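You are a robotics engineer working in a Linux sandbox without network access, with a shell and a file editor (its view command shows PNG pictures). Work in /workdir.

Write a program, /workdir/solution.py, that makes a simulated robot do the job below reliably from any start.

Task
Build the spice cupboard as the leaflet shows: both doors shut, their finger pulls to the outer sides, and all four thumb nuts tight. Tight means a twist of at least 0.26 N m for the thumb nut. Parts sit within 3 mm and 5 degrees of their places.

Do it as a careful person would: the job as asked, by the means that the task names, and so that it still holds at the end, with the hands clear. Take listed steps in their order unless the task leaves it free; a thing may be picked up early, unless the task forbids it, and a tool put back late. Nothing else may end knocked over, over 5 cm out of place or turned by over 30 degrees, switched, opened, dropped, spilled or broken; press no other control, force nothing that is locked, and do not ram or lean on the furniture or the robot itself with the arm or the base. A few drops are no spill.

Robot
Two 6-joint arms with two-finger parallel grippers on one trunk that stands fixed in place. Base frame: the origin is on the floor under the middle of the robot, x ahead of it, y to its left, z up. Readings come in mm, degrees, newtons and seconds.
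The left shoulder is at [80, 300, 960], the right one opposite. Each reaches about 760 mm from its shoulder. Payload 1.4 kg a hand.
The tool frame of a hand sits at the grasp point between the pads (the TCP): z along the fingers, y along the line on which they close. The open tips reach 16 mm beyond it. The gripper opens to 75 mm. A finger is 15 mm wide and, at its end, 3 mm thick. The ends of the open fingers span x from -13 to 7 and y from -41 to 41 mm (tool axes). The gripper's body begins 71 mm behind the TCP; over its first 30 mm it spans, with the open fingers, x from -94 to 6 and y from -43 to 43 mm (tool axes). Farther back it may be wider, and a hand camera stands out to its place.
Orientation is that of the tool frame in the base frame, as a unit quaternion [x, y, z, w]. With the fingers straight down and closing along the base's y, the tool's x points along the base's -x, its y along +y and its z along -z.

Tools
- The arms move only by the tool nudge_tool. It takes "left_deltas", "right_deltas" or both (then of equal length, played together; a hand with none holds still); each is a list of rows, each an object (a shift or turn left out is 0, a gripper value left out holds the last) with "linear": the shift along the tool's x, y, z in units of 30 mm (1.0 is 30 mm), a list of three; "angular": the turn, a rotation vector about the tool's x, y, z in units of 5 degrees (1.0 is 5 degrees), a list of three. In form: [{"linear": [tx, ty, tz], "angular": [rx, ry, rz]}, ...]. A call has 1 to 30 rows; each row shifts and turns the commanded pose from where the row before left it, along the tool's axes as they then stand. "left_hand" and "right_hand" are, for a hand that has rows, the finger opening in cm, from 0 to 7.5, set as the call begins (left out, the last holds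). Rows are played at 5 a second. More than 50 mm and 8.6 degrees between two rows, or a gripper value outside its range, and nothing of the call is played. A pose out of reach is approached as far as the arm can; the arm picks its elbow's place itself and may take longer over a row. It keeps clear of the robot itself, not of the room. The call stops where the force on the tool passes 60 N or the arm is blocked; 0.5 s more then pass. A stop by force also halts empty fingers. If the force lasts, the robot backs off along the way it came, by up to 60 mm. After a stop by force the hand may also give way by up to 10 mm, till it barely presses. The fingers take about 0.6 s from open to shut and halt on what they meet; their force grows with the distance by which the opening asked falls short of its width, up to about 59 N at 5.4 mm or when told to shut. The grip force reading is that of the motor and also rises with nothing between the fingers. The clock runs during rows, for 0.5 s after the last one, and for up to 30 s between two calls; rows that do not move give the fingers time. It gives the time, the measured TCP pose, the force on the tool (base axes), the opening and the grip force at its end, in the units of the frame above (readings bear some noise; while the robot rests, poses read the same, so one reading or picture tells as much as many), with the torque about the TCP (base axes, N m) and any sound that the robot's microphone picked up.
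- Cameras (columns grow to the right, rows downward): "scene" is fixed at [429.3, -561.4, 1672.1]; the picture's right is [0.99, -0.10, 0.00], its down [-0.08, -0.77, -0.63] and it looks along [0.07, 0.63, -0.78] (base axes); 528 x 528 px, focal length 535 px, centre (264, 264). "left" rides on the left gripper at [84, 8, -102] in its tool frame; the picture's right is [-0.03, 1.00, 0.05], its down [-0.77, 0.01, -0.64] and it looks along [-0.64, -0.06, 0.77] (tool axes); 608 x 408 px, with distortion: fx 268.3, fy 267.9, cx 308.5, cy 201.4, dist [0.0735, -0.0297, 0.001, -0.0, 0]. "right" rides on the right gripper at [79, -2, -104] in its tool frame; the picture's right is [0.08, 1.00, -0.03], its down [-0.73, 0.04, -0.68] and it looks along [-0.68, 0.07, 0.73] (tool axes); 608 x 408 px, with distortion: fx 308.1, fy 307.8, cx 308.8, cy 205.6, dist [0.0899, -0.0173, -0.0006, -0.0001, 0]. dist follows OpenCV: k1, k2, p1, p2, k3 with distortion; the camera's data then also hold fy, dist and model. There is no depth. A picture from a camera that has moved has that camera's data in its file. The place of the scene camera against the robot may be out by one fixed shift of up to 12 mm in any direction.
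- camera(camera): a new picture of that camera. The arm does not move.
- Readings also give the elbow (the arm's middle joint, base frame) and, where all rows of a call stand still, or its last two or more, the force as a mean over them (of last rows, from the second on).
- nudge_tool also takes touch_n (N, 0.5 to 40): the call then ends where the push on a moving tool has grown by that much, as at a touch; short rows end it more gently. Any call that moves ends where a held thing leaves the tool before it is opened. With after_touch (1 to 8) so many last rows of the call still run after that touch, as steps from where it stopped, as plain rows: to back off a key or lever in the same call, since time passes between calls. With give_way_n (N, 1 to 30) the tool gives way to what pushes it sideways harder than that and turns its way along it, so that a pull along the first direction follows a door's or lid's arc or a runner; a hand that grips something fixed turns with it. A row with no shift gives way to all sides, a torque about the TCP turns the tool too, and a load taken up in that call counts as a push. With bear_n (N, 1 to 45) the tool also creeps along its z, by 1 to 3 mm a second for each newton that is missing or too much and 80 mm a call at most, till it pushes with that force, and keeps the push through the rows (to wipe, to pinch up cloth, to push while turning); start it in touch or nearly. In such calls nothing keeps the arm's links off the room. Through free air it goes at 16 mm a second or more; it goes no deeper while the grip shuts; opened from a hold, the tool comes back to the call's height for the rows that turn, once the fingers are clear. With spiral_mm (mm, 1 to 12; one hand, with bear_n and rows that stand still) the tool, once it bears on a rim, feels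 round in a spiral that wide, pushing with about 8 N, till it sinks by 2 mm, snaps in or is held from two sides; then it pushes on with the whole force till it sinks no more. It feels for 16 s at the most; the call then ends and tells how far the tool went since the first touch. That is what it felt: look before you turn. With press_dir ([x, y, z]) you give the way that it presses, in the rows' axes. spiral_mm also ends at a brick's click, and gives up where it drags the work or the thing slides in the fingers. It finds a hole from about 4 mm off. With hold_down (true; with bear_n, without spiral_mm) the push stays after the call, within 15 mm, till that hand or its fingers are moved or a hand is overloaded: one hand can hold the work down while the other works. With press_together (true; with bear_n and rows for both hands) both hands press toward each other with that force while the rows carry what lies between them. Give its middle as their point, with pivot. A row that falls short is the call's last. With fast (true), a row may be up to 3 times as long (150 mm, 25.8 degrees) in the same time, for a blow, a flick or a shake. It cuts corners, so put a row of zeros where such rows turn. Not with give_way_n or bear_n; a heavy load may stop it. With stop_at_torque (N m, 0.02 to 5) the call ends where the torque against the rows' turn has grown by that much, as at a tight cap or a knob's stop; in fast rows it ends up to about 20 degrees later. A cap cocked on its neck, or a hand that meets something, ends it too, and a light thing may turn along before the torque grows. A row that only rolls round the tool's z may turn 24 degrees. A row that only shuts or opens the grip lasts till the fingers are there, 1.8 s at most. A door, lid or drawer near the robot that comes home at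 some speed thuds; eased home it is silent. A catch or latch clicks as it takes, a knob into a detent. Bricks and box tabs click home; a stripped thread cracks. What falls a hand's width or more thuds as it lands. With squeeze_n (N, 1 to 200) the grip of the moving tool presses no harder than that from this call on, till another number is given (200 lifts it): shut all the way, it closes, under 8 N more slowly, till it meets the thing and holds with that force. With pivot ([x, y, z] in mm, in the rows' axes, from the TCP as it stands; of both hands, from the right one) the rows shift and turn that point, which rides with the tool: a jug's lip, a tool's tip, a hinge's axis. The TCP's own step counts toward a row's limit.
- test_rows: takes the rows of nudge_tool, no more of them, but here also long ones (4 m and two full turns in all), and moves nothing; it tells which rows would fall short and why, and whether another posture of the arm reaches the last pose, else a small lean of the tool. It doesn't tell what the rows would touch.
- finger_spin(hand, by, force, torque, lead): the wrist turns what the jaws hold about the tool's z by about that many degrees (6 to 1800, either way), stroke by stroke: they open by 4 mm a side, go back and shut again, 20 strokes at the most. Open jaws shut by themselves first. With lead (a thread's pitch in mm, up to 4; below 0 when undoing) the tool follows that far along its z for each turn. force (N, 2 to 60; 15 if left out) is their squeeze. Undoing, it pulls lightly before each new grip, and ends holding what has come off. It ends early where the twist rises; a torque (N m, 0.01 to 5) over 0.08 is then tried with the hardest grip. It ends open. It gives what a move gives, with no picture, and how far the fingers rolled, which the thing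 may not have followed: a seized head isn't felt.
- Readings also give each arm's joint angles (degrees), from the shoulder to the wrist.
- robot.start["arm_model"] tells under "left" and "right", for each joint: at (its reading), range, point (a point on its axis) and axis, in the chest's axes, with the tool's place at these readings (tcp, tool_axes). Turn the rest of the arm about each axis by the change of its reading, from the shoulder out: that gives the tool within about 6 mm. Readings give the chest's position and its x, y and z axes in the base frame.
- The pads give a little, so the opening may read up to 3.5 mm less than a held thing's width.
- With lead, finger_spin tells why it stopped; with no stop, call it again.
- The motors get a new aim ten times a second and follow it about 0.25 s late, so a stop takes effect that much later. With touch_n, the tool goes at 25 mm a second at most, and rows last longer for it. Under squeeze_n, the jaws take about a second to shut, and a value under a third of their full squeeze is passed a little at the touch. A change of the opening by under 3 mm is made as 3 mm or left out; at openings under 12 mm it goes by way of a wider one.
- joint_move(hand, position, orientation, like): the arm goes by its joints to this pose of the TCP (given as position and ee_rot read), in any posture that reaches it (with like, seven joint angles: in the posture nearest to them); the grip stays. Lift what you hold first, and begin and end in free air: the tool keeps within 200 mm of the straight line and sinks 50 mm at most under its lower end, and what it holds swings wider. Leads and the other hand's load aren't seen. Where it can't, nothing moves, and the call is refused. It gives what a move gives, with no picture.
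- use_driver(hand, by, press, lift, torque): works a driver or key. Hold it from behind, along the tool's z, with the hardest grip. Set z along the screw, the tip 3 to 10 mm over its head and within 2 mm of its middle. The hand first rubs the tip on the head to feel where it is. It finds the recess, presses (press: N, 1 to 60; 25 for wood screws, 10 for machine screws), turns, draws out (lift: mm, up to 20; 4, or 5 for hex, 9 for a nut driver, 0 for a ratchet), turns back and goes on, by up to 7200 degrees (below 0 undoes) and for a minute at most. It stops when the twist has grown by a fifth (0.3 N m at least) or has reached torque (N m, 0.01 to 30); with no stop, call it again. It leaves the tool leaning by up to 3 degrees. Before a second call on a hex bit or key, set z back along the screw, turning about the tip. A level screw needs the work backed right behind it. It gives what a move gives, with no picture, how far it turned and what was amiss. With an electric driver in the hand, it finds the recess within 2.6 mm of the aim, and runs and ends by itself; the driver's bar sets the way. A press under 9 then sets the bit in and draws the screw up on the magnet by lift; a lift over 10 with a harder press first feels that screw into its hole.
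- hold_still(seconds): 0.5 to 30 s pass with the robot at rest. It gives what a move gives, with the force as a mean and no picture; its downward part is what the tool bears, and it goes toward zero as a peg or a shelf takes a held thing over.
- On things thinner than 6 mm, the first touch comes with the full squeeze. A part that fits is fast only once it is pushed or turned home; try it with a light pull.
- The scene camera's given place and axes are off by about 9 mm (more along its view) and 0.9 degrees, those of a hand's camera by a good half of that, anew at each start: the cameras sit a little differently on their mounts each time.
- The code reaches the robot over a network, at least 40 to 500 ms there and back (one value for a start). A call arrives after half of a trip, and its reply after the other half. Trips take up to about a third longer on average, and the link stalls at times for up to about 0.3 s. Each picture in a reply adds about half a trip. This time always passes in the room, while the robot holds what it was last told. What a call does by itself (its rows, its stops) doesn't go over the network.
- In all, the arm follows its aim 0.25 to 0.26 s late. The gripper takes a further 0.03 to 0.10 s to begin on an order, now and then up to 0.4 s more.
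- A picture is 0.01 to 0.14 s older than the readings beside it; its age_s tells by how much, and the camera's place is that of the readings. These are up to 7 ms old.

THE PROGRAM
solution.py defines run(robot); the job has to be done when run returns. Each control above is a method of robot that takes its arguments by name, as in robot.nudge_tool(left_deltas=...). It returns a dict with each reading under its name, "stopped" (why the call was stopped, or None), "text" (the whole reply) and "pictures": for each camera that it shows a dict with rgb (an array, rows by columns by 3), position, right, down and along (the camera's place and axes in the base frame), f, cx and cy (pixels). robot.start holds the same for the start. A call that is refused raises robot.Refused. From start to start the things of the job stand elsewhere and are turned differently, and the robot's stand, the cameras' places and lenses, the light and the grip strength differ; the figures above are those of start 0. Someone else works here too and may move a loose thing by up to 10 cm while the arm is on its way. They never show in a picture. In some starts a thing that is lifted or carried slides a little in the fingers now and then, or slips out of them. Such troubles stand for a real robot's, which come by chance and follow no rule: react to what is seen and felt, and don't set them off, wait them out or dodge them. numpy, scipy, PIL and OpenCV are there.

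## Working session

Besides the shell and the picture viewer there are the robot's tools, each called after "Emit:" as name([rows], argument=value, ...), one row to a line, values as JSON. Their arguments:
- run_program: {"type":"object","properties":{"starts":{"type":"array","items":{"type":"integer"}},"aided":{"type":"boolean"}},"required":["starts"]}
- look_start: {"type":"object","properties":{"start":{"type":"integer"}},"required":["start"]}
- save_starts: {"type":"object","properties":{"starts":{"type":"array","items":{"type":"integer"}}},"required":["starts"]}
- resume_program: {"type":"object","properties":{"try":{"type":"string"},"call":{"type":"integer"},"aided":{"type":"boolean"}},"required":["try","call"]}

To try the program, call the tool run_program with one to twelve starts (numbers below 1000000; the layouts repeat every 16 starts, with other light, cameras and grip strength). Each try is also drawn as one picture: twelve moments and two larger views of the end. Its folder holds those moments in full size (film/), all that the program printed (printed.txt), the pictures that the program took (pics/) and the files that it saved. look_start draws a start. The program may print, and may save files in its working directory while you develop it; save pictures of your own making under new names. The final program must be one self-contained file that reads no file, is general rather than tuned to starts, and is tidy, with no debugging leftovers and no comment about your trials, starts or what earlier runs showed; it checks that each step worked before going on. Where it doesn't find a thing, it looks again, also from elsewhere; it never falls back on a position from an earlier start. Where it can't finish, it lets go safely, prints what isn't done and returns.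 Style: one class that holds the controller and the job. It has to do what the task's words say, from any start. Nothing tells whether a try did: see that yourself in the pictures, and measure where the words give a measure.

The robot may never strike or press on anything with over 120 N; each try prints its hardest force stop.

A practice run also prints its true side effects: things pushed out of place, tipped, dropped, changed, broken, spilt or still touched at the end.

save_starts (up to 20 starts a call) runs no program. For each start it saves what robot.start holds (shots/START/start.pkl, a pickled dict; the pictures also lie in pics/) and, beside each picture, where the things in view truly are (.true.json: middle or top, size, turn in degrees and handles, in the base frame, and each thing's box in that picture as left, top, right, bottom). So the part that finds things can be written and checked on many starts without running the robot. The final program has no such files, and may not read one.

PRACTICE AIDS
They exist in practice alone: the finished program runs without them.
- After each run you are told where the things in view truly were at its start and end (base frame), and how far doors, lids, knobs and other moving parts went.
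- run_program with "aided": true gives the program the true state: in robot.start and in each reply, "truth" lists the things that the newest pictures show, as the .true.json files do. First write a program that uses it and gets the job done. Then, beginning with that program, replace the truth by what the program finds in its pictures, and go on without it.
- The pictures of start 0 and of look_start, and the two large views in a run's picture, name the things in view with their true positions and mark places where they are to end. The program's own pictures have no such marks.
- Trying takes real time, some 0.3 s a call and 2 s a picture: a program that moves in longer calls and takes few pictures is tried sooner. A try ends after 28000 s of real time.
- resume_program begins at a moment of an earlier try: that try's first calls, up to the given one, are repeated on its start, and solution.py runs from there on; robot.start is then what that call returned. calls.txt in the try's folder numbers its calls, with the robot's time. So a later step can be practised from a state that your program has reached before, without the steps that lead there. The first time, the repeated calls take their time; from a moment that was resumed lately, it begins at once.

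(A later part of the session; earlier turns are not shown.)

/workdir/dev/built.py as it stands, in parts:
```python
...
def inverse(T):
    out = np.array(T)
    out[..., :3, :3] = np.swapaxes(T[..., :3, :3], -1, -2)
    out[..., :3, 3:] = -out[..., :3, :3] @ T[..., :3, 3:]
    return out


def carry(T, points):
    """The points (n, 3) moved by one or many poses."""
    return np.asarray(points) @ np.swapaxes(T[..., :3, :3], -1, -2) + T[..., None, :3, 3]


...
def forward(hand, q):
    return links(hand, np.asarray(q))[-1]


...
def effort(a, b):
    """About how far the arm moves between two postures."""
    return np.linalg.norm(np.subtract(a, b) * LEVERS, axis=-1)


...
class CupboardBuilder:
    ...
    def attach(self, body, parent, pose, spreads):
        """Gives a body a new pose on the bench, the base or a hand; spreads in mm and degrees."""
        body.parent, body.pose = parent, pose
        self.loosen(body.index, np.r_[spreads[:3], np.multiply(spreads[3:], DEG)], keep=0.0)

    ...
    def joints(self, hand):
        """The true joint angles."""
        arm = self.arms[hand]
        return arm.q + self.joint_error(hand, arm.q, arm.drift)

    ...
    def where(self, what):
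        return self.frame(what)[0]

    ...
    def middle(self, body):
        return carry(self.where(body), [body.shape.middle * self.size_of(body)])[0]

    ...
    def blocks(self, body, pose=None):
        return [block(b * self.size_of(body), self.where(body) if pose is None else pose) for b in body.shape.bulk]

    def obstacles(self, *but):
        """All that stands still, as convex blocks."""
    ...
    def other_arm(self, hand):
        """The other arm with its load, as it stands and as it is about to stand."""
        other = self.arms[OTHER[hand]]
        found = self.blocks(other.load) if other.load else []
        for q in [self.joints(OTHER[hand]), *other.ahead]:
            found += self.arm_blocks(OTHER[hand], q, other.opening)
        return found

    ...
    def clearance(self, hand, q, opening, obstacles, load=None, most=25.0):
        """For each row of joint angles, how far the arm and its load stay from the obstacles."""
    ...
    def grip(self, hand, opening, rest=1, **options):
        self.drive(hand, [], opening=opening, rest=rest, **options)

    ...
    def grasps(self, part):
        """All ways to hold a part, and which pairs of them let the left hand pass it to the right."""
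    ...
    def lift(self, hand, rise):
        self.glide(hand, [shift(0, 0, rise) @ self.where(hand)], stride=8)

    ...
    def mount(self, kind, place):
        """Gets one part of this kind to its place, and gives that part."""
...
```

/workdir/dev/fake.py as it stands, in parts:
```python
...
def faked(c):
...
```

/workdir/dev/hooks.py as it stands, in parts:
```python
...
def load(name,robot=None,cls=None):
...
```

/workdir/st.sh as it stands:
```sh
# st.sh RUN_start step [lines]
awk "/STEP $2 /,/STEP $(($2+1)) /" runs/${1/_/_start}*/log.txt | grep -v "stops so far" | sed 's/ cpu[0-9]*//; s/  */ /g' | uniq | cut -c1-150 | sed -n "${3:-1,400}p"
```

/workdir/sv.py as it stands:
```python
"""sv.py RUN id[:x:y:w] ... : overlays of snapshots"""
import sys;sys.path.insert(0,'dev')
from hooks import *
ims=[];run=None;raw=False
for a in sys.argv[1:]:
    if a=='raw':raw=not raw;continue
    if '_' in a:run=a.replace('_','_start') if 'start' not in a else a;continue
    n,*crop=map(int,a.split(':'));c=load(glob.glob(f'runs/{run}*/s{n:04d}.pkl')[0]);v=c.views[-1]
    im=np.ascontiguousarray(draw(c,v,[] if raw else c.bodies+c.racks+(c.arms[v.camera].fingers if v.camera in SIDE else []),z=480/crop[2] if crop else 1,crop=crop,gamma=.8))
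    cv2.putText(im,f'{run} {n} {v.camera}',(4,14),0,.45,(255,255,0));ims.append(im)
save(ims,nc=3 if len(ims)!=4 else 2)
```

```bash
cd /workdir && bash st.sh 019_81 12 1,16; bash st.sh 019_88 12 1,20; sed -n '552,553p' runs/019_start82/calls.txt | cut -c1-600; python sv.py 019_81 533 537 606 019_88 511 515 551 019_82 546 550 555
```

```text
[531 1234s] STEP 12 door
[531 1234s] PLAN door left 4.754710876411529 45 0.0
[533 1238s] look left door 0.97/234 0.80/3237 1.00/581
[535 1246s] settle [-2.4 -0.7 35.9] [ 2.2 -0.2 0.3] -> 0.49
[536 1246s] look left door 1.00/234 0.78/2916 * 1.00/678
[538 1253s] settle [-3.3 2.3 31.6] [-1.2 1.4 -0. ] -> 1.12
[539 1253s] look left door 1.00/234 0.84/2637 * 1.00/890
[540 1257s] settle [-0.9 0.8 1.9] -> 0.93
[541 1258s] gripped 3.6 4.204445960613683 [-0.37 0. -1.22 0. -0. -0. ]
[542 1260s] WAY left inf 0.0 0.0 2.3125613216775953
 ! 544 None ['heard: thud']
[546 1273s] look right door 0.90/216 0.62/375 0.94/733
[546 1273s] watch [1.2 1.11 0.65] [0.25 0.59 0.18] moved [-0.8 -4.18 1.35]
[546 1273s] PASS 185 2.3125613216775953 3.3174045987206577
[548 1275s] look right door 0.75/222 0.08/349X 0.96/657
[550 1282s] settle [-13.1 -33.1 1.9] [-1.9 0.1 -0.5] -> 1.46
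[509 1145s] STEP 12 door
[509 1145s] PLAN door left 2.357591593768471 33 0.0
[511 1149s] look left door 0.94/184 0.80/4903 0.96/560
[513 1157s] settle [29. -0.6 35.4] [-21.4 -1. 7.7] -> 1.49
[514 1157s] look left door 1.00/184 0.82/4924 * 1.00/674
[515 1161s] settle [ 5. 1.9 29. ] -> 1.15
[516 1161s] look left door 0.96/184 0.77/4345 * 0.99/798
[518 1168s] settle [-0.1 0.1 -2.8] [1. 0.6 2.9] -> 0.82
[519 1169s] gripped 3.1 3.764072462172026 [-0.07 -0. -0.67 -0. 0. 0. ]
[520 1171s] WAY left 0.8905480733038267 0.0 0.0 2.7978405347546254
[523 1180s] look left 0.79/6032
[525 1184s] look right door 0.92/203 0.77/3279 0.96/1081
[525 1184s] watch [1.75 3.2 1.08] [0.4 0.31 0.12] moved [-0.75 10.09 -8.2 ] [-0.49 9.93 0.87]
[525 1184s] NOTE slid 13
[525 1184s] WAY left 0.6011921434616376 0.0 0.0 2.7978405347546254
[528 1188s] look left 0.78/5535
[530 1194s] look right door 0.82/203 0.65/3922 0.92/832
[530 1194s] watch [0.42 0.32 0.15] [0.17 0.26 0.09] moved [-0.36 0.5 -0.87] [-0.26 0.5 -0.78]
[533 1205s] settle [-45.7 6.1 7. ] [ 3.2 -1.7 5.7] [-0.7 1.3 -3.3] -> 1.13
[534 1208s] settle [-0.5 -0.9 4.2] -> 1.15
552 1435.4 s nudge_tool
553 1440.5 s nudge_toolTraceback (most recent call last):
  File "/workdir/sv.py", line 8, in <module>
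    n,*crop=map(int,a.split(':'));c=load(glob.glob(f'runs/{run}*/s{n:04d}.pkl')[0]);v=c.views[-1]
                                         ~~~~~~~~~~~~~~~~~~~~~~~~~~~~~~~~~~~~~~^^^
IndexError: list index out of range
```

View /workdir/v/a.png

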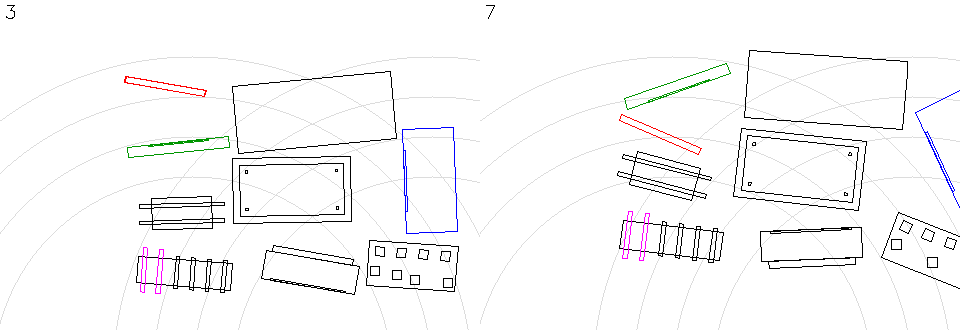

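```bash
cd /workdir && cat > t50.py <<'E'
import sys;sys.path.insert(0,'dev')
from fake import *
for run,n,k in(('81',539,45),('88',516,33)):
    c=load(f'runs/019_start{run}/s{n:04d}.pkl');c=faked(c);hand='left';c.robot.r.w=3.3
    part=min([b for b in c.bodies if b.kind=='door'],key=lambda b:np.linalg.norm(c.middle(b)-c.where(hand)[:3,3]));g=c.grasps(part);arm=c.arms[hand]
    other=[b for b in c.bodies if b.kind=='door' and b is not part][0];print(c.middle(part),c.middle(other))
    c.grip(hand,0);arm.load=part;arm.firm=True;c.attach(part,hand,inverse(g.tools[k]),np.ones(6));c.lift(hand,34)
    rt=c.route
    def route(h,goal,op):
        w=rt(h,goal,op)
        if h==hand:
            W=np.r_[[c.joints(h)],w];print((W/DEG).round());print('start',c.clearance(h,W[[0,-1]],op,c.obstacles()+c.other_arm(h),part))
            for a,b in zip(W,W[1:]):
                q=np.linspace(a,b,2+int(effort(a,b)/12));print(c.clearance(h,q,op,c.blocks(other),part).round()[:30],carry(forward(h,b)@part.pose,[[0,0,0]]).round())
            raise KeyboardInterrupt
        return w
    c.route=route
    try:c.mount('door',STEPS[12][1])
    except KeyboardInterrupt:pass
E
python t50.py; python sv.py 019_81 533 539 606 019_88 511 516 551 019_82 546 550 555
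```

```text
[366.75 421.45 797.59] [367.67 475.78 797.91]
[2 3s cpu1] WAY left inf 0.0 0.0 2.3125677092376997
[[ 23.  28.  89.  66.  -6. -28.]
 [ -3.  13.  71.  72.  -4.  41.]
 [-25.  -2.  95.  49.  -1.  96.]]
start [18.92 25.  ]
[25. 25. 25. 25. 25. 25. 25. 25. 25. 25. 25. 25. 25. 25. 25. 25. 25. 25. 25. 25. 25. 25. 25. 25. 25. 25. 25. 25.] [[494. 230. 957.]]
[25. 25. 25. 25. 25. 25. 25. 25. 25. 25. 25. 25. 25. 25. 25. 25. 25. 25. 25. 25. 25. 25. 25. 25. 25. 25. 25. 25.] [[482.  49. 985.]]
[424.28 336.12 798.51] [434.44 382.42 793.26]
[2 3s cpu1] WAY left 0.8862790830203061 0.0 0.0 2.7960016943555894
[[  7.  56.  49.  90.  -4. -15.]
 [-18.  35.  70.  75.  -2.  44.]
 [-29.  47.  61.  70.  -9. 101.]
 [-30.  46.  62.  69.  -9. 105.]
 [-32.  46.  63.  68.  -9. 111.]]
start [17.85 25.  ]
[25. 25. 25. 25. 25. 25. 25. 25. 25. 25. 25. 25. 25. 25. 25. 25. 25. 25. 25. 25. 25. 25. 25. 25. 25. 25. 25. 25. 25. 25.] [[423. 143. 814.]]
[25. 25. 25. 25. 25. 25. 25. 25. 25. 25. 25. 25. 25. 25. 25. 25. 25. 25.] [[443.  -7. 773.]]
[25. 25. 25.] [[440. -18. 774.]]
[25. 25. 25.] [[436. -33. 775.]]
```

View /workdir/v/a.png

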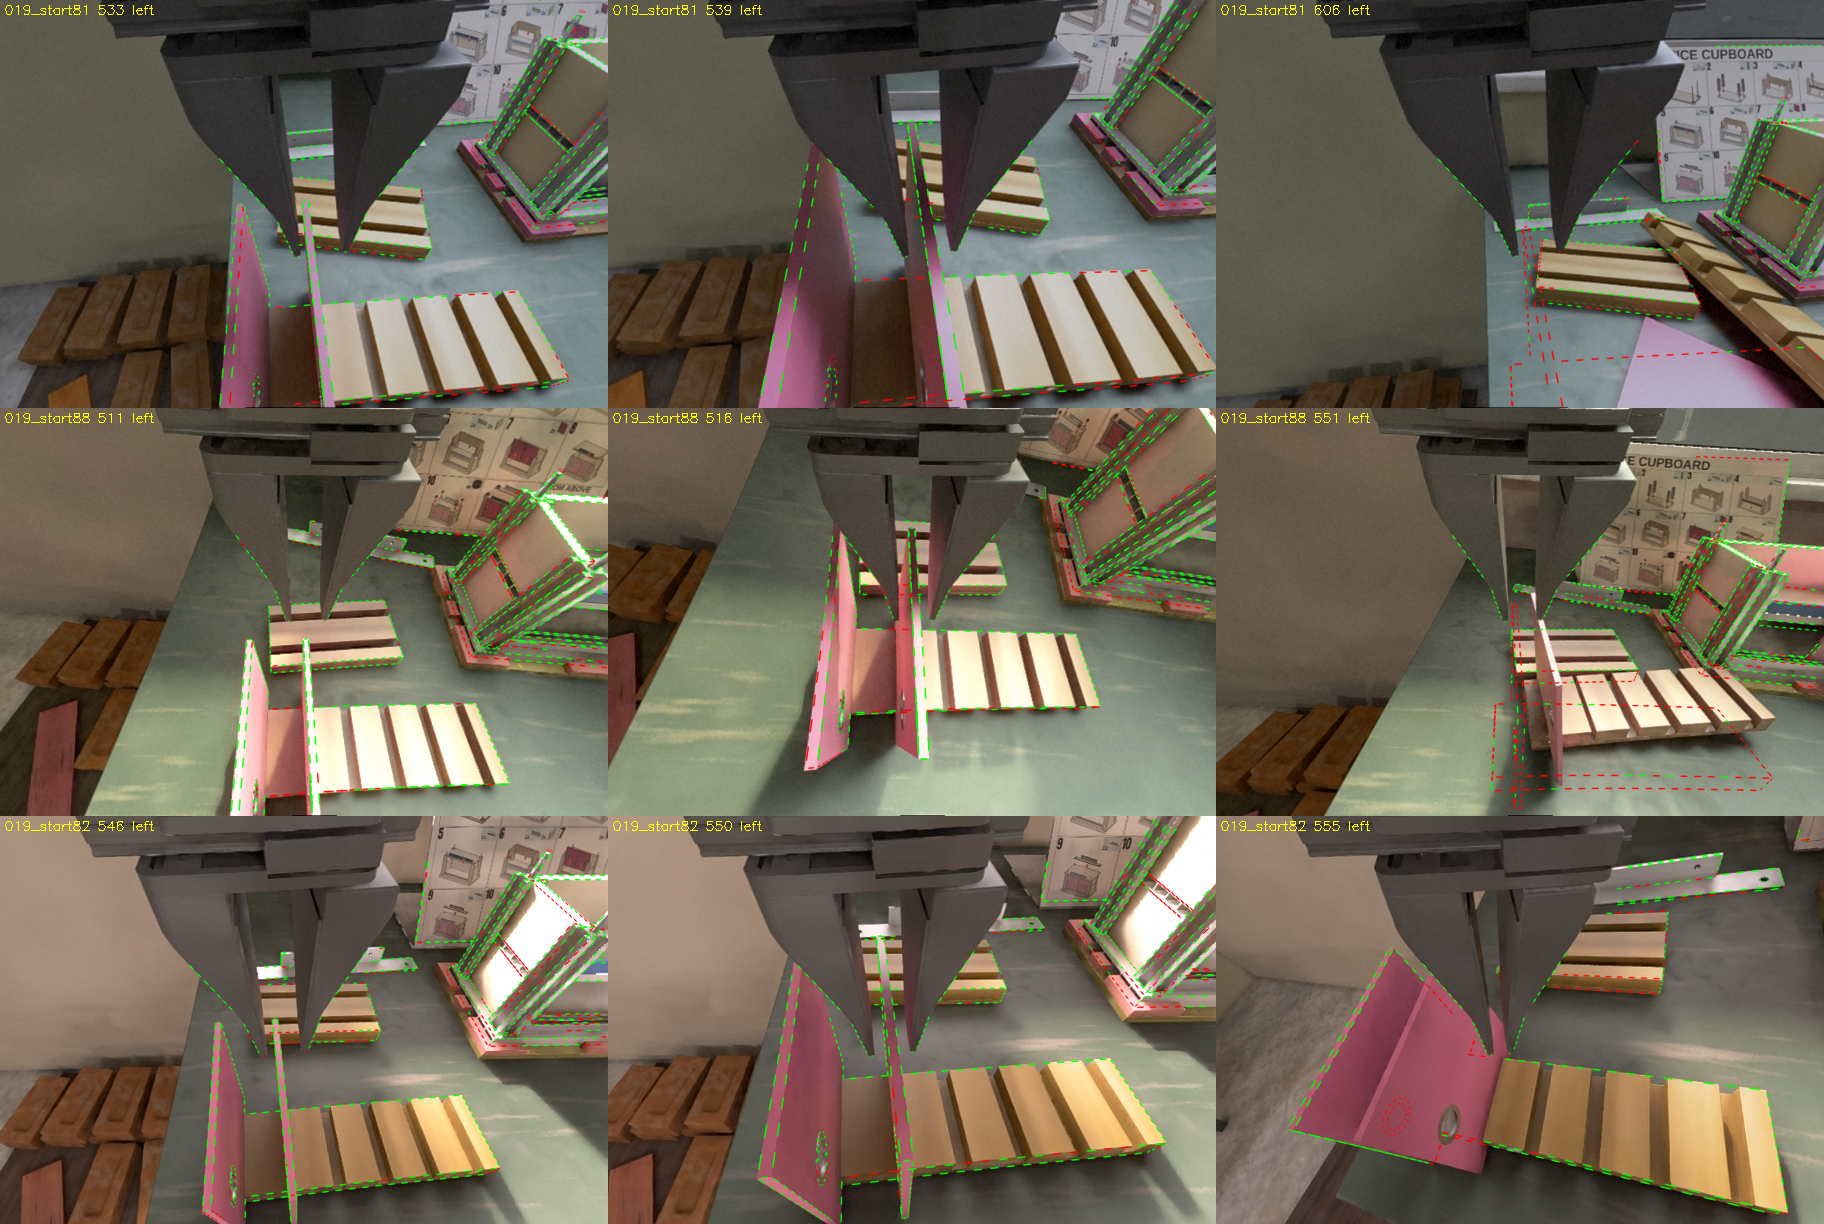

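```bash
cd /workdir && wc -l src/* && cat src/50_job*
```

```text
   152 src/00_head.py
   218 src/05_shapes.py
    90 src/07_holds.py
   200 src/10_state.py
   242 src/20_vision.py
   363 src/25_find.py
   217 src/30_motion.py
   151 src/40_plan.py
   390 src/50_job.py
  2023 total

    # ------------------------------------------------------------ handling

    def make_way(self, hand, tools):
        """Announces where a hand will go, and has the other arm leave if it is too near."""
        for arm in self.arms.values():
            arm.ahead = []
        ahead = np.array([self.within_reach(hand, tool) for tool in tools])
        if self.clearance(hand, ahead, 40, self.other_arm(hand), self.arms[hand].load, 40.0).min() < 35:
            self.park(OTHER[hand])
        self.arms[hand].ahead = list(ahead)

    def lowest(self, part):
        return min(tips[:, 2].min() for _, tips in self.blocks(part))

    def take(self, hand, part, k, lean=0.0):
        """Shuts the fingers on a part that rests somewhere or that the other hand holds."""
        arm, g = self.arms[hand], self.grasps(part)
        _, opening, bite = self.leaning(part, k, lean)

        def tool(back):
            return self.leaning(part, k, lean)[0] @ shift(0, 0, -back)

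        self.travel(hand, self.within_reach(hand, tool(70)), opening)
        if self.look(hand, part) is False:
            self.miss(part, "is not seen where it should be")
        for back in (32, 0):
            self.settle(hand, shift(0, 0, 5 * abs(lean)) @ tool(back), within=1.5, tries=3)
            if self.look(hand, part) is False:
                self.let_go(hand, opening)
                self.miss(part, "has moved away")
        self.settle(hand, tool(0), within=1.0, tries=3)
        off = six_of(inverse(self.where(hand)) @ tool(0)) * (1, 0, 1, 0, 1, 0)
        if abs(lean) > 10 * DEG:
            self.glide(hand, [shift(0, 0, -12 * abs(lean)) @ tool(0)], shake=True)
        self.grip(hand, 0, rest=3, squeeze_n=200)
        self.say('gripped', arm.opening, g.width[k], off)
        if not max(0.7, g.width[k] - 4) < arm.opening < g.width[k] + 3 + 12 * abs(lean):
            self.let_go(hand, max(opening, arm.opening + 10))
            self.miss(part, "did not come between the fingers")
        arm.load, arm.firm, self.arms[OTHER[hand]].load = part, g.fits[k], None
        self.attach(part, hand, shift(0, 0, 0.7 * (g.depth[k] - bite)) @ motion(off) @ inverse(g.tools[k]), np.zeros(6))
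        self.doubt(part, np.array((1, 0.3, 1, 0.7, 1.5, 0.7)) * (1 + 4 * abs(lean)))

    def miss(self, part, what):
        """Gives up a step, and marks a loose part to be looked for."""
        if not part.placed and not self.in_hand(part):
            self.strays.append(part)
        raise RuntimeError(f"the {part.kind} {what}")

    def let_go(self, hand, opening):
        """Opens the fingers and draws them off by the clearest straight way."""
        self.arms[hand].load = None
        self.grip(hand, opening, rest=2)
        T, slants = self.where(hand), spread(80, 10) * DEG
        steps = np.linspace(6, 60, 10)
        tools = T @ shift(np.outer(np.sin(slants), steps), 0, -np.outer(np.cos(slants), steps))
        q, room = self.reach(hand, tools)
        gap = self.clearance(hand, q.reshape(-1, 6), opening, self.obstacles() + self.other_arm(hand)).reshape(room.shape)
        merit = gap.clip(None, 2).sum(1) + 0.3 * gap[:, -1] + room.clip(None, 0).sum(1) / DEG - np.abs(slants)
        self.drive(hand, q[merit.argmax()])
        self.arms[hand].ahead = []

    def lift(self, hand, rise):
        self.glide(hand, [shift(0, 0, rise) @ self.where(hand)], stride=8)

    def grab(self, parts, onward):
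        """Takes hold of the handiest of these parts. Gives the hand, and the height at which the part rested."""
        plan = self.best_pick(parts, onward)
        self.say('PLAN', plan.part.kind, plan.hand, plan.cost, plan.k, plan.lean / DEG)
        if plan.cost == np.inf:
            self.miss(plan.part, "is out of reach")
        self.make_way(plan.hand, self.leaning(plan.part, plan.k, plan.lean)[0] @ shift(0, 0, (-70, 0)))
        if not plan.part.placed:
            self.doubt(plan.part, (2, 2, 0.5, 0.5, 0.5, 1))
        rested = self.lowest(plan.part)
        self.take(plan.hand, plan.part, plan.k, plan.lean)
        return plan.hand, rested

    def hand_over(self, giver, costs):
        """Passes a load into the other hand, by the cheapest grasp for which the arms can meet."""
        part, opening = self.arms[giver].load, self.arms[giver].opening + 10
        for k in sorted(np.flatnonzero(costs < np.inf), key=costs.item)[:20]:
            q = self.meeting(giver, k)
            if q is not None:
                self.make_way(giver, [forward(giver, q)])
                self.travel(giver, q)
                self.arms[giver].ahead, planned = [], self.held(giver)
                self.size_up(OTHER[giver], part, self.grasps(part).foot[[k], :3, 3], 1.5)
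                self.say('PASS', k, costs[k], self.slid(giver, planned))
                if self.slid(giver, planned) < 6:
                    self.take(OTHER[giver], part, k)
                    self.let_go(giver, opening)
                return
        raise RuntimeError(f"the {part.kind} cannot be passed to the other hand")

    def slid(self, hand, held):
        """How far the load has been seen to move in the fingers since it was held so."""
        points = FITS[self.arms[hand].load.kind].points
        return np.linalg.norm(carry(held @ inverse(self.held(hand)), points) - points, axis=1).max()

    def set_down(self, hand):
        """Lays a load on a free spot of the bench."""
        arm, part = self.arms[hand], self.arms[hand].load
        x, y, yaw = self.rng.uniform((260, -500, -np.pi), (650, 500, np.pi), (3000, 3)).T
        tips = box_corners(part.shape.bounds * self.scale)
        for rest in sorted(turn(1, np.arange(4) * np.pi / 2), key=lambda T: np.ptp(carry(T, tips)[:, 2]).round()):
            tools = shift(x, y, self.bench + 3 - carry(rest, tips)[:, 2].min()) @ turn(2, yaw) @ rest @ self.held(hand)
            q, room = self.reach(hand, tools)
            gap = self.clearance(hand, q[room > 0], arm.opening + 8, self.obstacles(), part)
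            for tool in tools[room > 0][gap > 0][:5]:
                if self.travel(hand, self.within_reach(hand, shift(0, 0, 30) @ tool), insist=False):
                    self.settle(hand, shift(0, 0, -3) @ tool, within=1.5, tries=2)
                    self.attach(part, "bench", inverse(self.where("bench")) @ self.where(part), np.ones(6))
                    return self.let_go(hand, arm.opening + 8)
        raise RuntimeError(f"there is no room to lay the {part.kind} down")

    # ------------------------------------------------------------ fitting

    def station(self, way, height):
        """Where a part is to be at this height over its place. A door goes in ajar."""
        return self.raised(way.part, way.place, height, way.lean) @ shift(0, -DOOR_AJAR * (way.part.kind == "door"), 0)

    def offsets(self, part, pose):
        """How far the engaging points of a part are from where this pose has them, along the base's axes."""
        points = FITS[part.kind].points * self.scale
        return (carry(self.where(part), points) - carry(pose, points)) @ self.where(self.base)[:3, :3]

    def height(self, way):
        return self.offsets(way.part, self.station(way, 0))[:, 2].max()

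    def enter(self, hand, way):
        """Brings the load over its place and tries it in a few times. If it stays out, it is lifted clear again."""
        part, other, door = way.part, OTHER[hand], way.part.kind == "door"
        entry, points = (FITS[part.kind].entry - way.place[2, 3]) * self.scale, FITS[part.kind].points * self.scale
        clear = entry if door else (ROD_TOP - way.place[2, 3]) * self.scale

        def tool(height):
            return self.station(way, height) @ self.held(hand)

        above = shift(*-45 * self.where(self.base)[:3, 0]) @ tool(clear + 14) if door else tool(clear + 26)
        self.make_way(hand, [above, tool(entry), tool((entry + way.end) / 2), tool(way.end), tool(way.end) @ shift(0, 0, -60)])
        self.travel(hand, self.within_reach(hand, above))
        planned = self.held(hand)
        self.look(hand)
        if self.size_up(other, part, points, 0.8) is False or self.slid(hand, planned) > 6:
            self.say('NOTE slid %.0f' % self.slid(hand, planned))
            return False
        planned = self.held(hand)
        self.settle(hand, self.station(way, clear + 7), part, points, within=2.0, tries=3)
        for attempt in range(6):
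            aside = shift(0.5 * ((attempt + 1) // 2) * (-1) ** attempt, self.rng.normal(0, 0.2 * attempt), 0)
            hover = self.station(way, entry + 3.5) @ aside
            self.settle(hand, hover, part, points, within=1.5, tries=1)
            self.look(hand)
            seen = self.look(other, part) if attempt % 2 else self.size_up(other, part, points, 0.5)
            if seen is False or self.slid(hand, planned) > 4:
                self.say('NOTE hover', seen, '%.0f' % self.slid(hand, planned))
                break
            self.settle(hand, self.station(way, entry + 3.5) @ aside, part, points, within=0.9, tries=4)
            self.report(hand, part, way.place, 'hover')
            self.glide(hand, [self.station(way, entry - 9) @ aside @ self.held(hand)], stride=2.5, tremble=0.5, shake=True)
            seen = self.height(way) < entry - 2.5 and self.look(other, part) is not False
            self.report(hand, part, way.place, 'ENTRY %d %.1f' % (attempt, entry - self.height(way)))
            astray = np.abs(self.offsets(part, self.station(way, 0))[:, :2 - door]).max()
            if seen and self.height(way) < entry - 4 and astray < 3:
                return True
            self.lift(hand, entry + 6 - self.height(way))
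        self.lift(hand, clear + 26 - self.offsets(part, self.station(way, 0))[:, 2].min())
        return False

    def feel(self, hand, goal, radius):
        """Presses the load toward a pose while it circles and turns a little, so that it finds its way."""
        lever = max(35.0, np.abs(FITS[self.arms[hand].load.kind].points).max())
        t, phase = np.linspace(0, 1, 46), self.rng.uniform(0, 2 * np.pi, 2)
        r = radius * np.minimum(t / 0.7, 1) * np.minimum((1 - t) / 0.1, 1)
        poses = goal @ shift(r * np.cos(20 * t + phase[0]), r * np.sin(20 * t + phase[0]), 0)
        poses = poses @ turn(2, r / lever * np.sin(31 * t + phase[1]))
        self.drive(hand, backward(hand, poses @ self.held(hand)), tremble=0.7, shake=True)

    def shut(self, hand, way):
        """Slides the held door into its post, leaning it toward the middle of the slot."""
        home = self.raised(way.part, way.place, 0)
        for share in (0.6, 1.2, 0.2, 1.8):
            inward = shift(*self.where(self.base)[:3, 0] * -share * (way.place[0, 3] + ROD_X))
            self.glide(hand, inward @ home @ shift(0, (-DOOR_AJAR, 6), -1) @ self.held(hand), stride=2, tremble=0.6, shake=True)
            self.look(OTHER[hand], way.part)
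            self.say('NOTE shut', '%.1f' % self.offsets(way.part, home)[0, 1])
            if (inverse(home) @ self.where(way.part))[1, 3] > -2:
                return

    def lower(self, hand, way):
        """Takes an engaged load down to its place and lets go."""
        part, home = way.part, way.end == 0
        self.glide(hand, [self.station(way, way.end - 4 * home) @ self.held(hand)], stride=7, tremble=0.5, shake=True)
        for radius in (2.0, 3.0, 4.0):
            self.say('HEIGHT', self.height(way), way.end)
            if self.height(way) < way.end + (1.3 if home and part.kind == "post" else 4.5):
                break
            self.say('NOTE feel %.0f' % (self.height(way) - way.end))
            self.feel(hand, self.station(way, way.end - 3 * radius * home), radius)
        if part.kind == "door":
            self.shut(hand, way)
        self.report(hand, part, way.place, 'down')
        self.glide(hand, [self.where(hand)])
        self.seat(part, way.place)
        self.let_go(hand, self.arms[hand].opening + 8)

    def seat(self, part, place):
        """Expects a part at its place."""
        part.placed = True
        spreads = (0.5, 2.5, 1, 0.3, 2, 0.5) if part.kind == "door" else (0.5, 0.5, 1.5, 0.5, 0.7, 1)
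        self.attach(part, self.base, self.sized(place), spreads)

    def mount(self, kind, place):
        """Gets one part of this kind to its place, and gives that part."""
        parts = [arm.load for arm in self.arms.values() if arm.load] or self.spares(kind)
        onward = self.prospects(parts[0], place)
        if not self.in_hand(parts[0]):
            hand, rested = self.grab(parts, onward)
            self.lift(hand, 34 + max(0, rested - self.lowest(self.arms[hand].load)))
        for rounds in range(9):
            hand, arm = next(item for item in self.arms.items() if item[1].load)
            part, way = arm.load, self.best_fit(hand, place)
            costs = np.where(self.passable(part, hand, [self.held(hand)], [arm.opening])[0], onward[OTHER[hand]], np.inf)
            self.say('WAY', hand, way.cost, way.lean / DEG, way.end, costs.min())
            if way.cost < np.inf and way.cost + 20 * (not arm.firm) < costs.min() + PASS_COST + rounds / 2:
                self.redraw(part, way.twin)
                if self.enter(hand, way):
                    self.lower(hand, way)
                    return part
            else:
                self.hand_over(hand, costs)
        raise RuntimeError(f"the {kind} does not go in")

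    def misfit(self, part, place):
        """How far a fitted part is seen to be from its place, as a share of what is allowed."""
        points, views = (FITS[part.kind].points + UP * part.shape.bounds[1] * 0.7) * self.scale, []
        for moving in (False, True, True):
            for hand in SIDE:
                self.seat(part, place)
                self.watch(hand, part, points) if moving else self.look(hand, part)
                views += self.fixed(self.views[-1:])
            self.seat(part, place)
            seen = self.follow(views, part)
            off = np.abs(self.offsets(part, self.raised(part, place, 0)).mean(0) / SEAT_LIMITS).max() if seen else np.inf
            self.report('left', part, place, 'SEAT %s %.2f' % (seen, self.unsure(part, points)))
            sure = self.P[part.index[2], part.index[2]] < 0.6 ** 2 and self.unsure(part, points) < 0.7
            if off < 1 and sure and self.match(views, [part]).quality > 0.72:
                break
        return off

    def check_seat(self, part, place):
        """Sees that a part sits right; if it does not, takes it again and works it home."""
        for left in (2, 1, 0):
            off = self.misfit(part, place)
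            self.say('MISFIT', part.kind, off)
            if off == np.inf:
                part.placed = False
                self.miss(part, "has not stayed at its place")
            if off < (1.0 if left and part.kind != "nut" else 1.6):
                return
            if left:
                hand = self.grab([part], dict.fromkeys(SIDE, self.grasps(part).cost))[0]
                self.lower(hand, Record(part=part, place=place, lean=0.0, end=0.0))
        raise RuntimeError(f"the {part.kind} does not sit right")

    # ------------------------------------------------------------ screwing

    def stroke(self, nut, seat):
        """The hand and the tool poses for the longest clockwise stroke about a nut's seat."""
        g, options, obstacles = self.grasps(nut), [], self.obstacles(nut)
        around = shift(*seat) @ turn(2, -np.arange(0, 720, 7.5) * DEG)
        for hand, k in itertools.product(SIDE, np.flatnonzero(g.fits[:len(HOLDS["nut"])])):
            tools = around @ g.tools[k]
            free = self.strain(hand, tools[:, None], np.full(len(tools), g.width[k] + 10), obstacles, -0.7) < np.inf
            for first, end in np.flatnonzero(np.diff(np.r_[0, free, 0])).reshape(-1, 2):
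                spare = max(0, end - first - 25) // 2
                options.append((min(end - first, 25) / (1 + g.cost[k]), hand, tools[first + spare:end - spare]))
        if max((len(option[2]) for option in options), default=0) < 3:
            raise RuntimeError("there is no room to turn a nut")
        return max(options, key=lambda option: option[0])[1:]

    def twist(self, hand, seat):
        """The torque on a hand about the upright through a seat."""
        lever = (self.where(hand)[:3, 3] - seat) / 1000
        return (self.reply[hand + "_ft_torque"] + np.cross(lever, self.reply[hand + "_ft_force"]))[2]

    def tighten(self, hand, seat, sweep):
        """Turns a nut on in small steps with the hardest grip. Gives the greatest twist that it took."""
        self.grip(hand, 0, rest=2, squeeze_n=200)
        start, most = self.where(hand), 0.0
        for angle in np.arange(2.5, min(sweep, 50), 2.5):
            self.glide(hand, [shift(*seat) @ turn(2, -angle * DEG) @ shift(*-seat) @ start])
            most = max(most, self.twist(hand, seat))
            self.say('TWIST', angle, heading(self.where(hand) @ inverse(start)) / DEG, self.reply[hand + "_ft_torque"], self.reply[hand + "_ft_force"], self.twist(hand, seat))
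            if most > TIGHT or angle > 17 and most < 0.22:
                break
        self.glide(hand, [self.where(hand)])
        return most

    def screw(self, nut, place):
        """Runs a nut down stroke by stroke with a light grip, and tightens it."""
        seat = self.raised(nut, place, -THREAD * self.scale)[:3, 3]
        hand, tools = self.stroke(nut, seat + 1.5 * UP)
        width, sweep = self.grasps(nut).width[0], 7.5 * (len(tools) - 1)
        self.say('SCREW', hand, sweep, np.arccos(-tools[0][2, 2]) / DEG)
        self.make_way(hand, np.r_[tools[::3], tools[-1:], tools[:1] @ shift(0, 0, -50)])
        self.travel(hand, self.within_reach(hand, tools[0] @ shift(0, 0, -45)), width + 10)
        self.look(hand, nut)
        self.settle(hand, tools[0] @ shift(0, 0, -22), within=1.5, tries=2)
        self.settle(hand, tools[0], within=1.0, tries=3)
        twists_met = []
        for turned in np.arange(sweep, (THREAD + 6) * 360, sweep) / 360:
            self.grip(hand, 0, squeeze_n=12)
            if self.arms[hand].opening < width - 6:
                break
            free = self.drive(hand, backward(hand, shift(0, 0, -2) @ tools)) and self.twist(hand, seat) < 0.15
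            self.say('STROKE', self.arms[hand].opening, self.reply[hand + "_ft_torque"], self.reply[hand + "_ft_force"], six_of(inverse(tools[-1]) @ self.where(hand)) / [1, 1, 1, DEG, DEG, DEG])
            self.grip(hand, width + 10)
            self.drive(hand, backward(hand, tools[::-1]))
            self.settle(hand, tools[0], within=3.5, tries=1)
            if turned > THREAD + (0.8 if free else -0.8):
                self.settle(hand, tools[0], within=1.2, tries=2)
                twists_met.append(self.tighten(hand, seat, sweep))
                self.say('NOTE tight %.1f %.2f' % (turned, twists_met[-1]))
                if max(twists_met) > (TIGHT if len(twists_met) < 3 else TIGHT_ENOUGH):
                    return self.let_go(hand, width + 10)
                self.grip(hand, width + 10)
                self.glide(hand, tools[:1])
        self.let_go(hand, width + 10)
        raise RuntimeError("a nut does not get tight")

    # ------------------------------------------------------------ the job

    def spares(self, kind):
        """The loose parts of a kind; looks for one if none is known."""
        return [body for body in self.bodies if body.kind == kind and not body.placed] or [self.search_for(kind)]

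    def persist(self, action, *arguments):
        """Tries something again where it goes wrong, after looking for what has gone astray."""
        for left in range(4, -1, -1):
            try:
                while self.strays:
                    self.refind(self.strays.pop())
                return action(*arguments)
            except (RuntimeError, self.robot.Refused) as trouble:
                self.say('TROUBLE', trouble)
                if not left:
                    raise

    def install(self, step):
        if not (step.part and step.part.placed):
            step.part = self.mount(step.kind, step.place)
        self.check_seat(step.part, step.place)

    def carry_out(self, step):
        self.persist(self.install, step)
        if step.kind == "nut":
            self.checkpoint('nut on')
            self.persist(self.screw, step.part, step.place)
        step.done = True

    def withdraw(self):
        """Lays down what is still held, and takes the hands away from the work."""
        for hand in sorted(SIDE, key=lambda hand: bool(self.arms[hand].load)):
            try:
                if self.arms[hand].load:
                    self.set_down(hand)
                self.park(hand)
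            except (RuntimeError, self.robot.Refused) as trouble:
                print(f"The {hand} hand stays where it is: {trouble}.")

    def build(self):
        try:
            self.survey()
            for step in self.steps:
                self.carry_out(step)
            for step in self.steps:
                if step.kind == "door" and self.misfit(step.part, step.place) > 1.3:
                    step.done = False
        except (RuntimeError, self.robot.Refused) as trouble:
            print(f"Stopped: {trouble}.")
        self.withdraw()
        left = [step.kind for step in self.steps if not step.done]
        print("Not done: " + ", ".join(left) + "." if left else "The cupboard is built.")


def run(robot):
    CupboardBuilder(robot).build()
```

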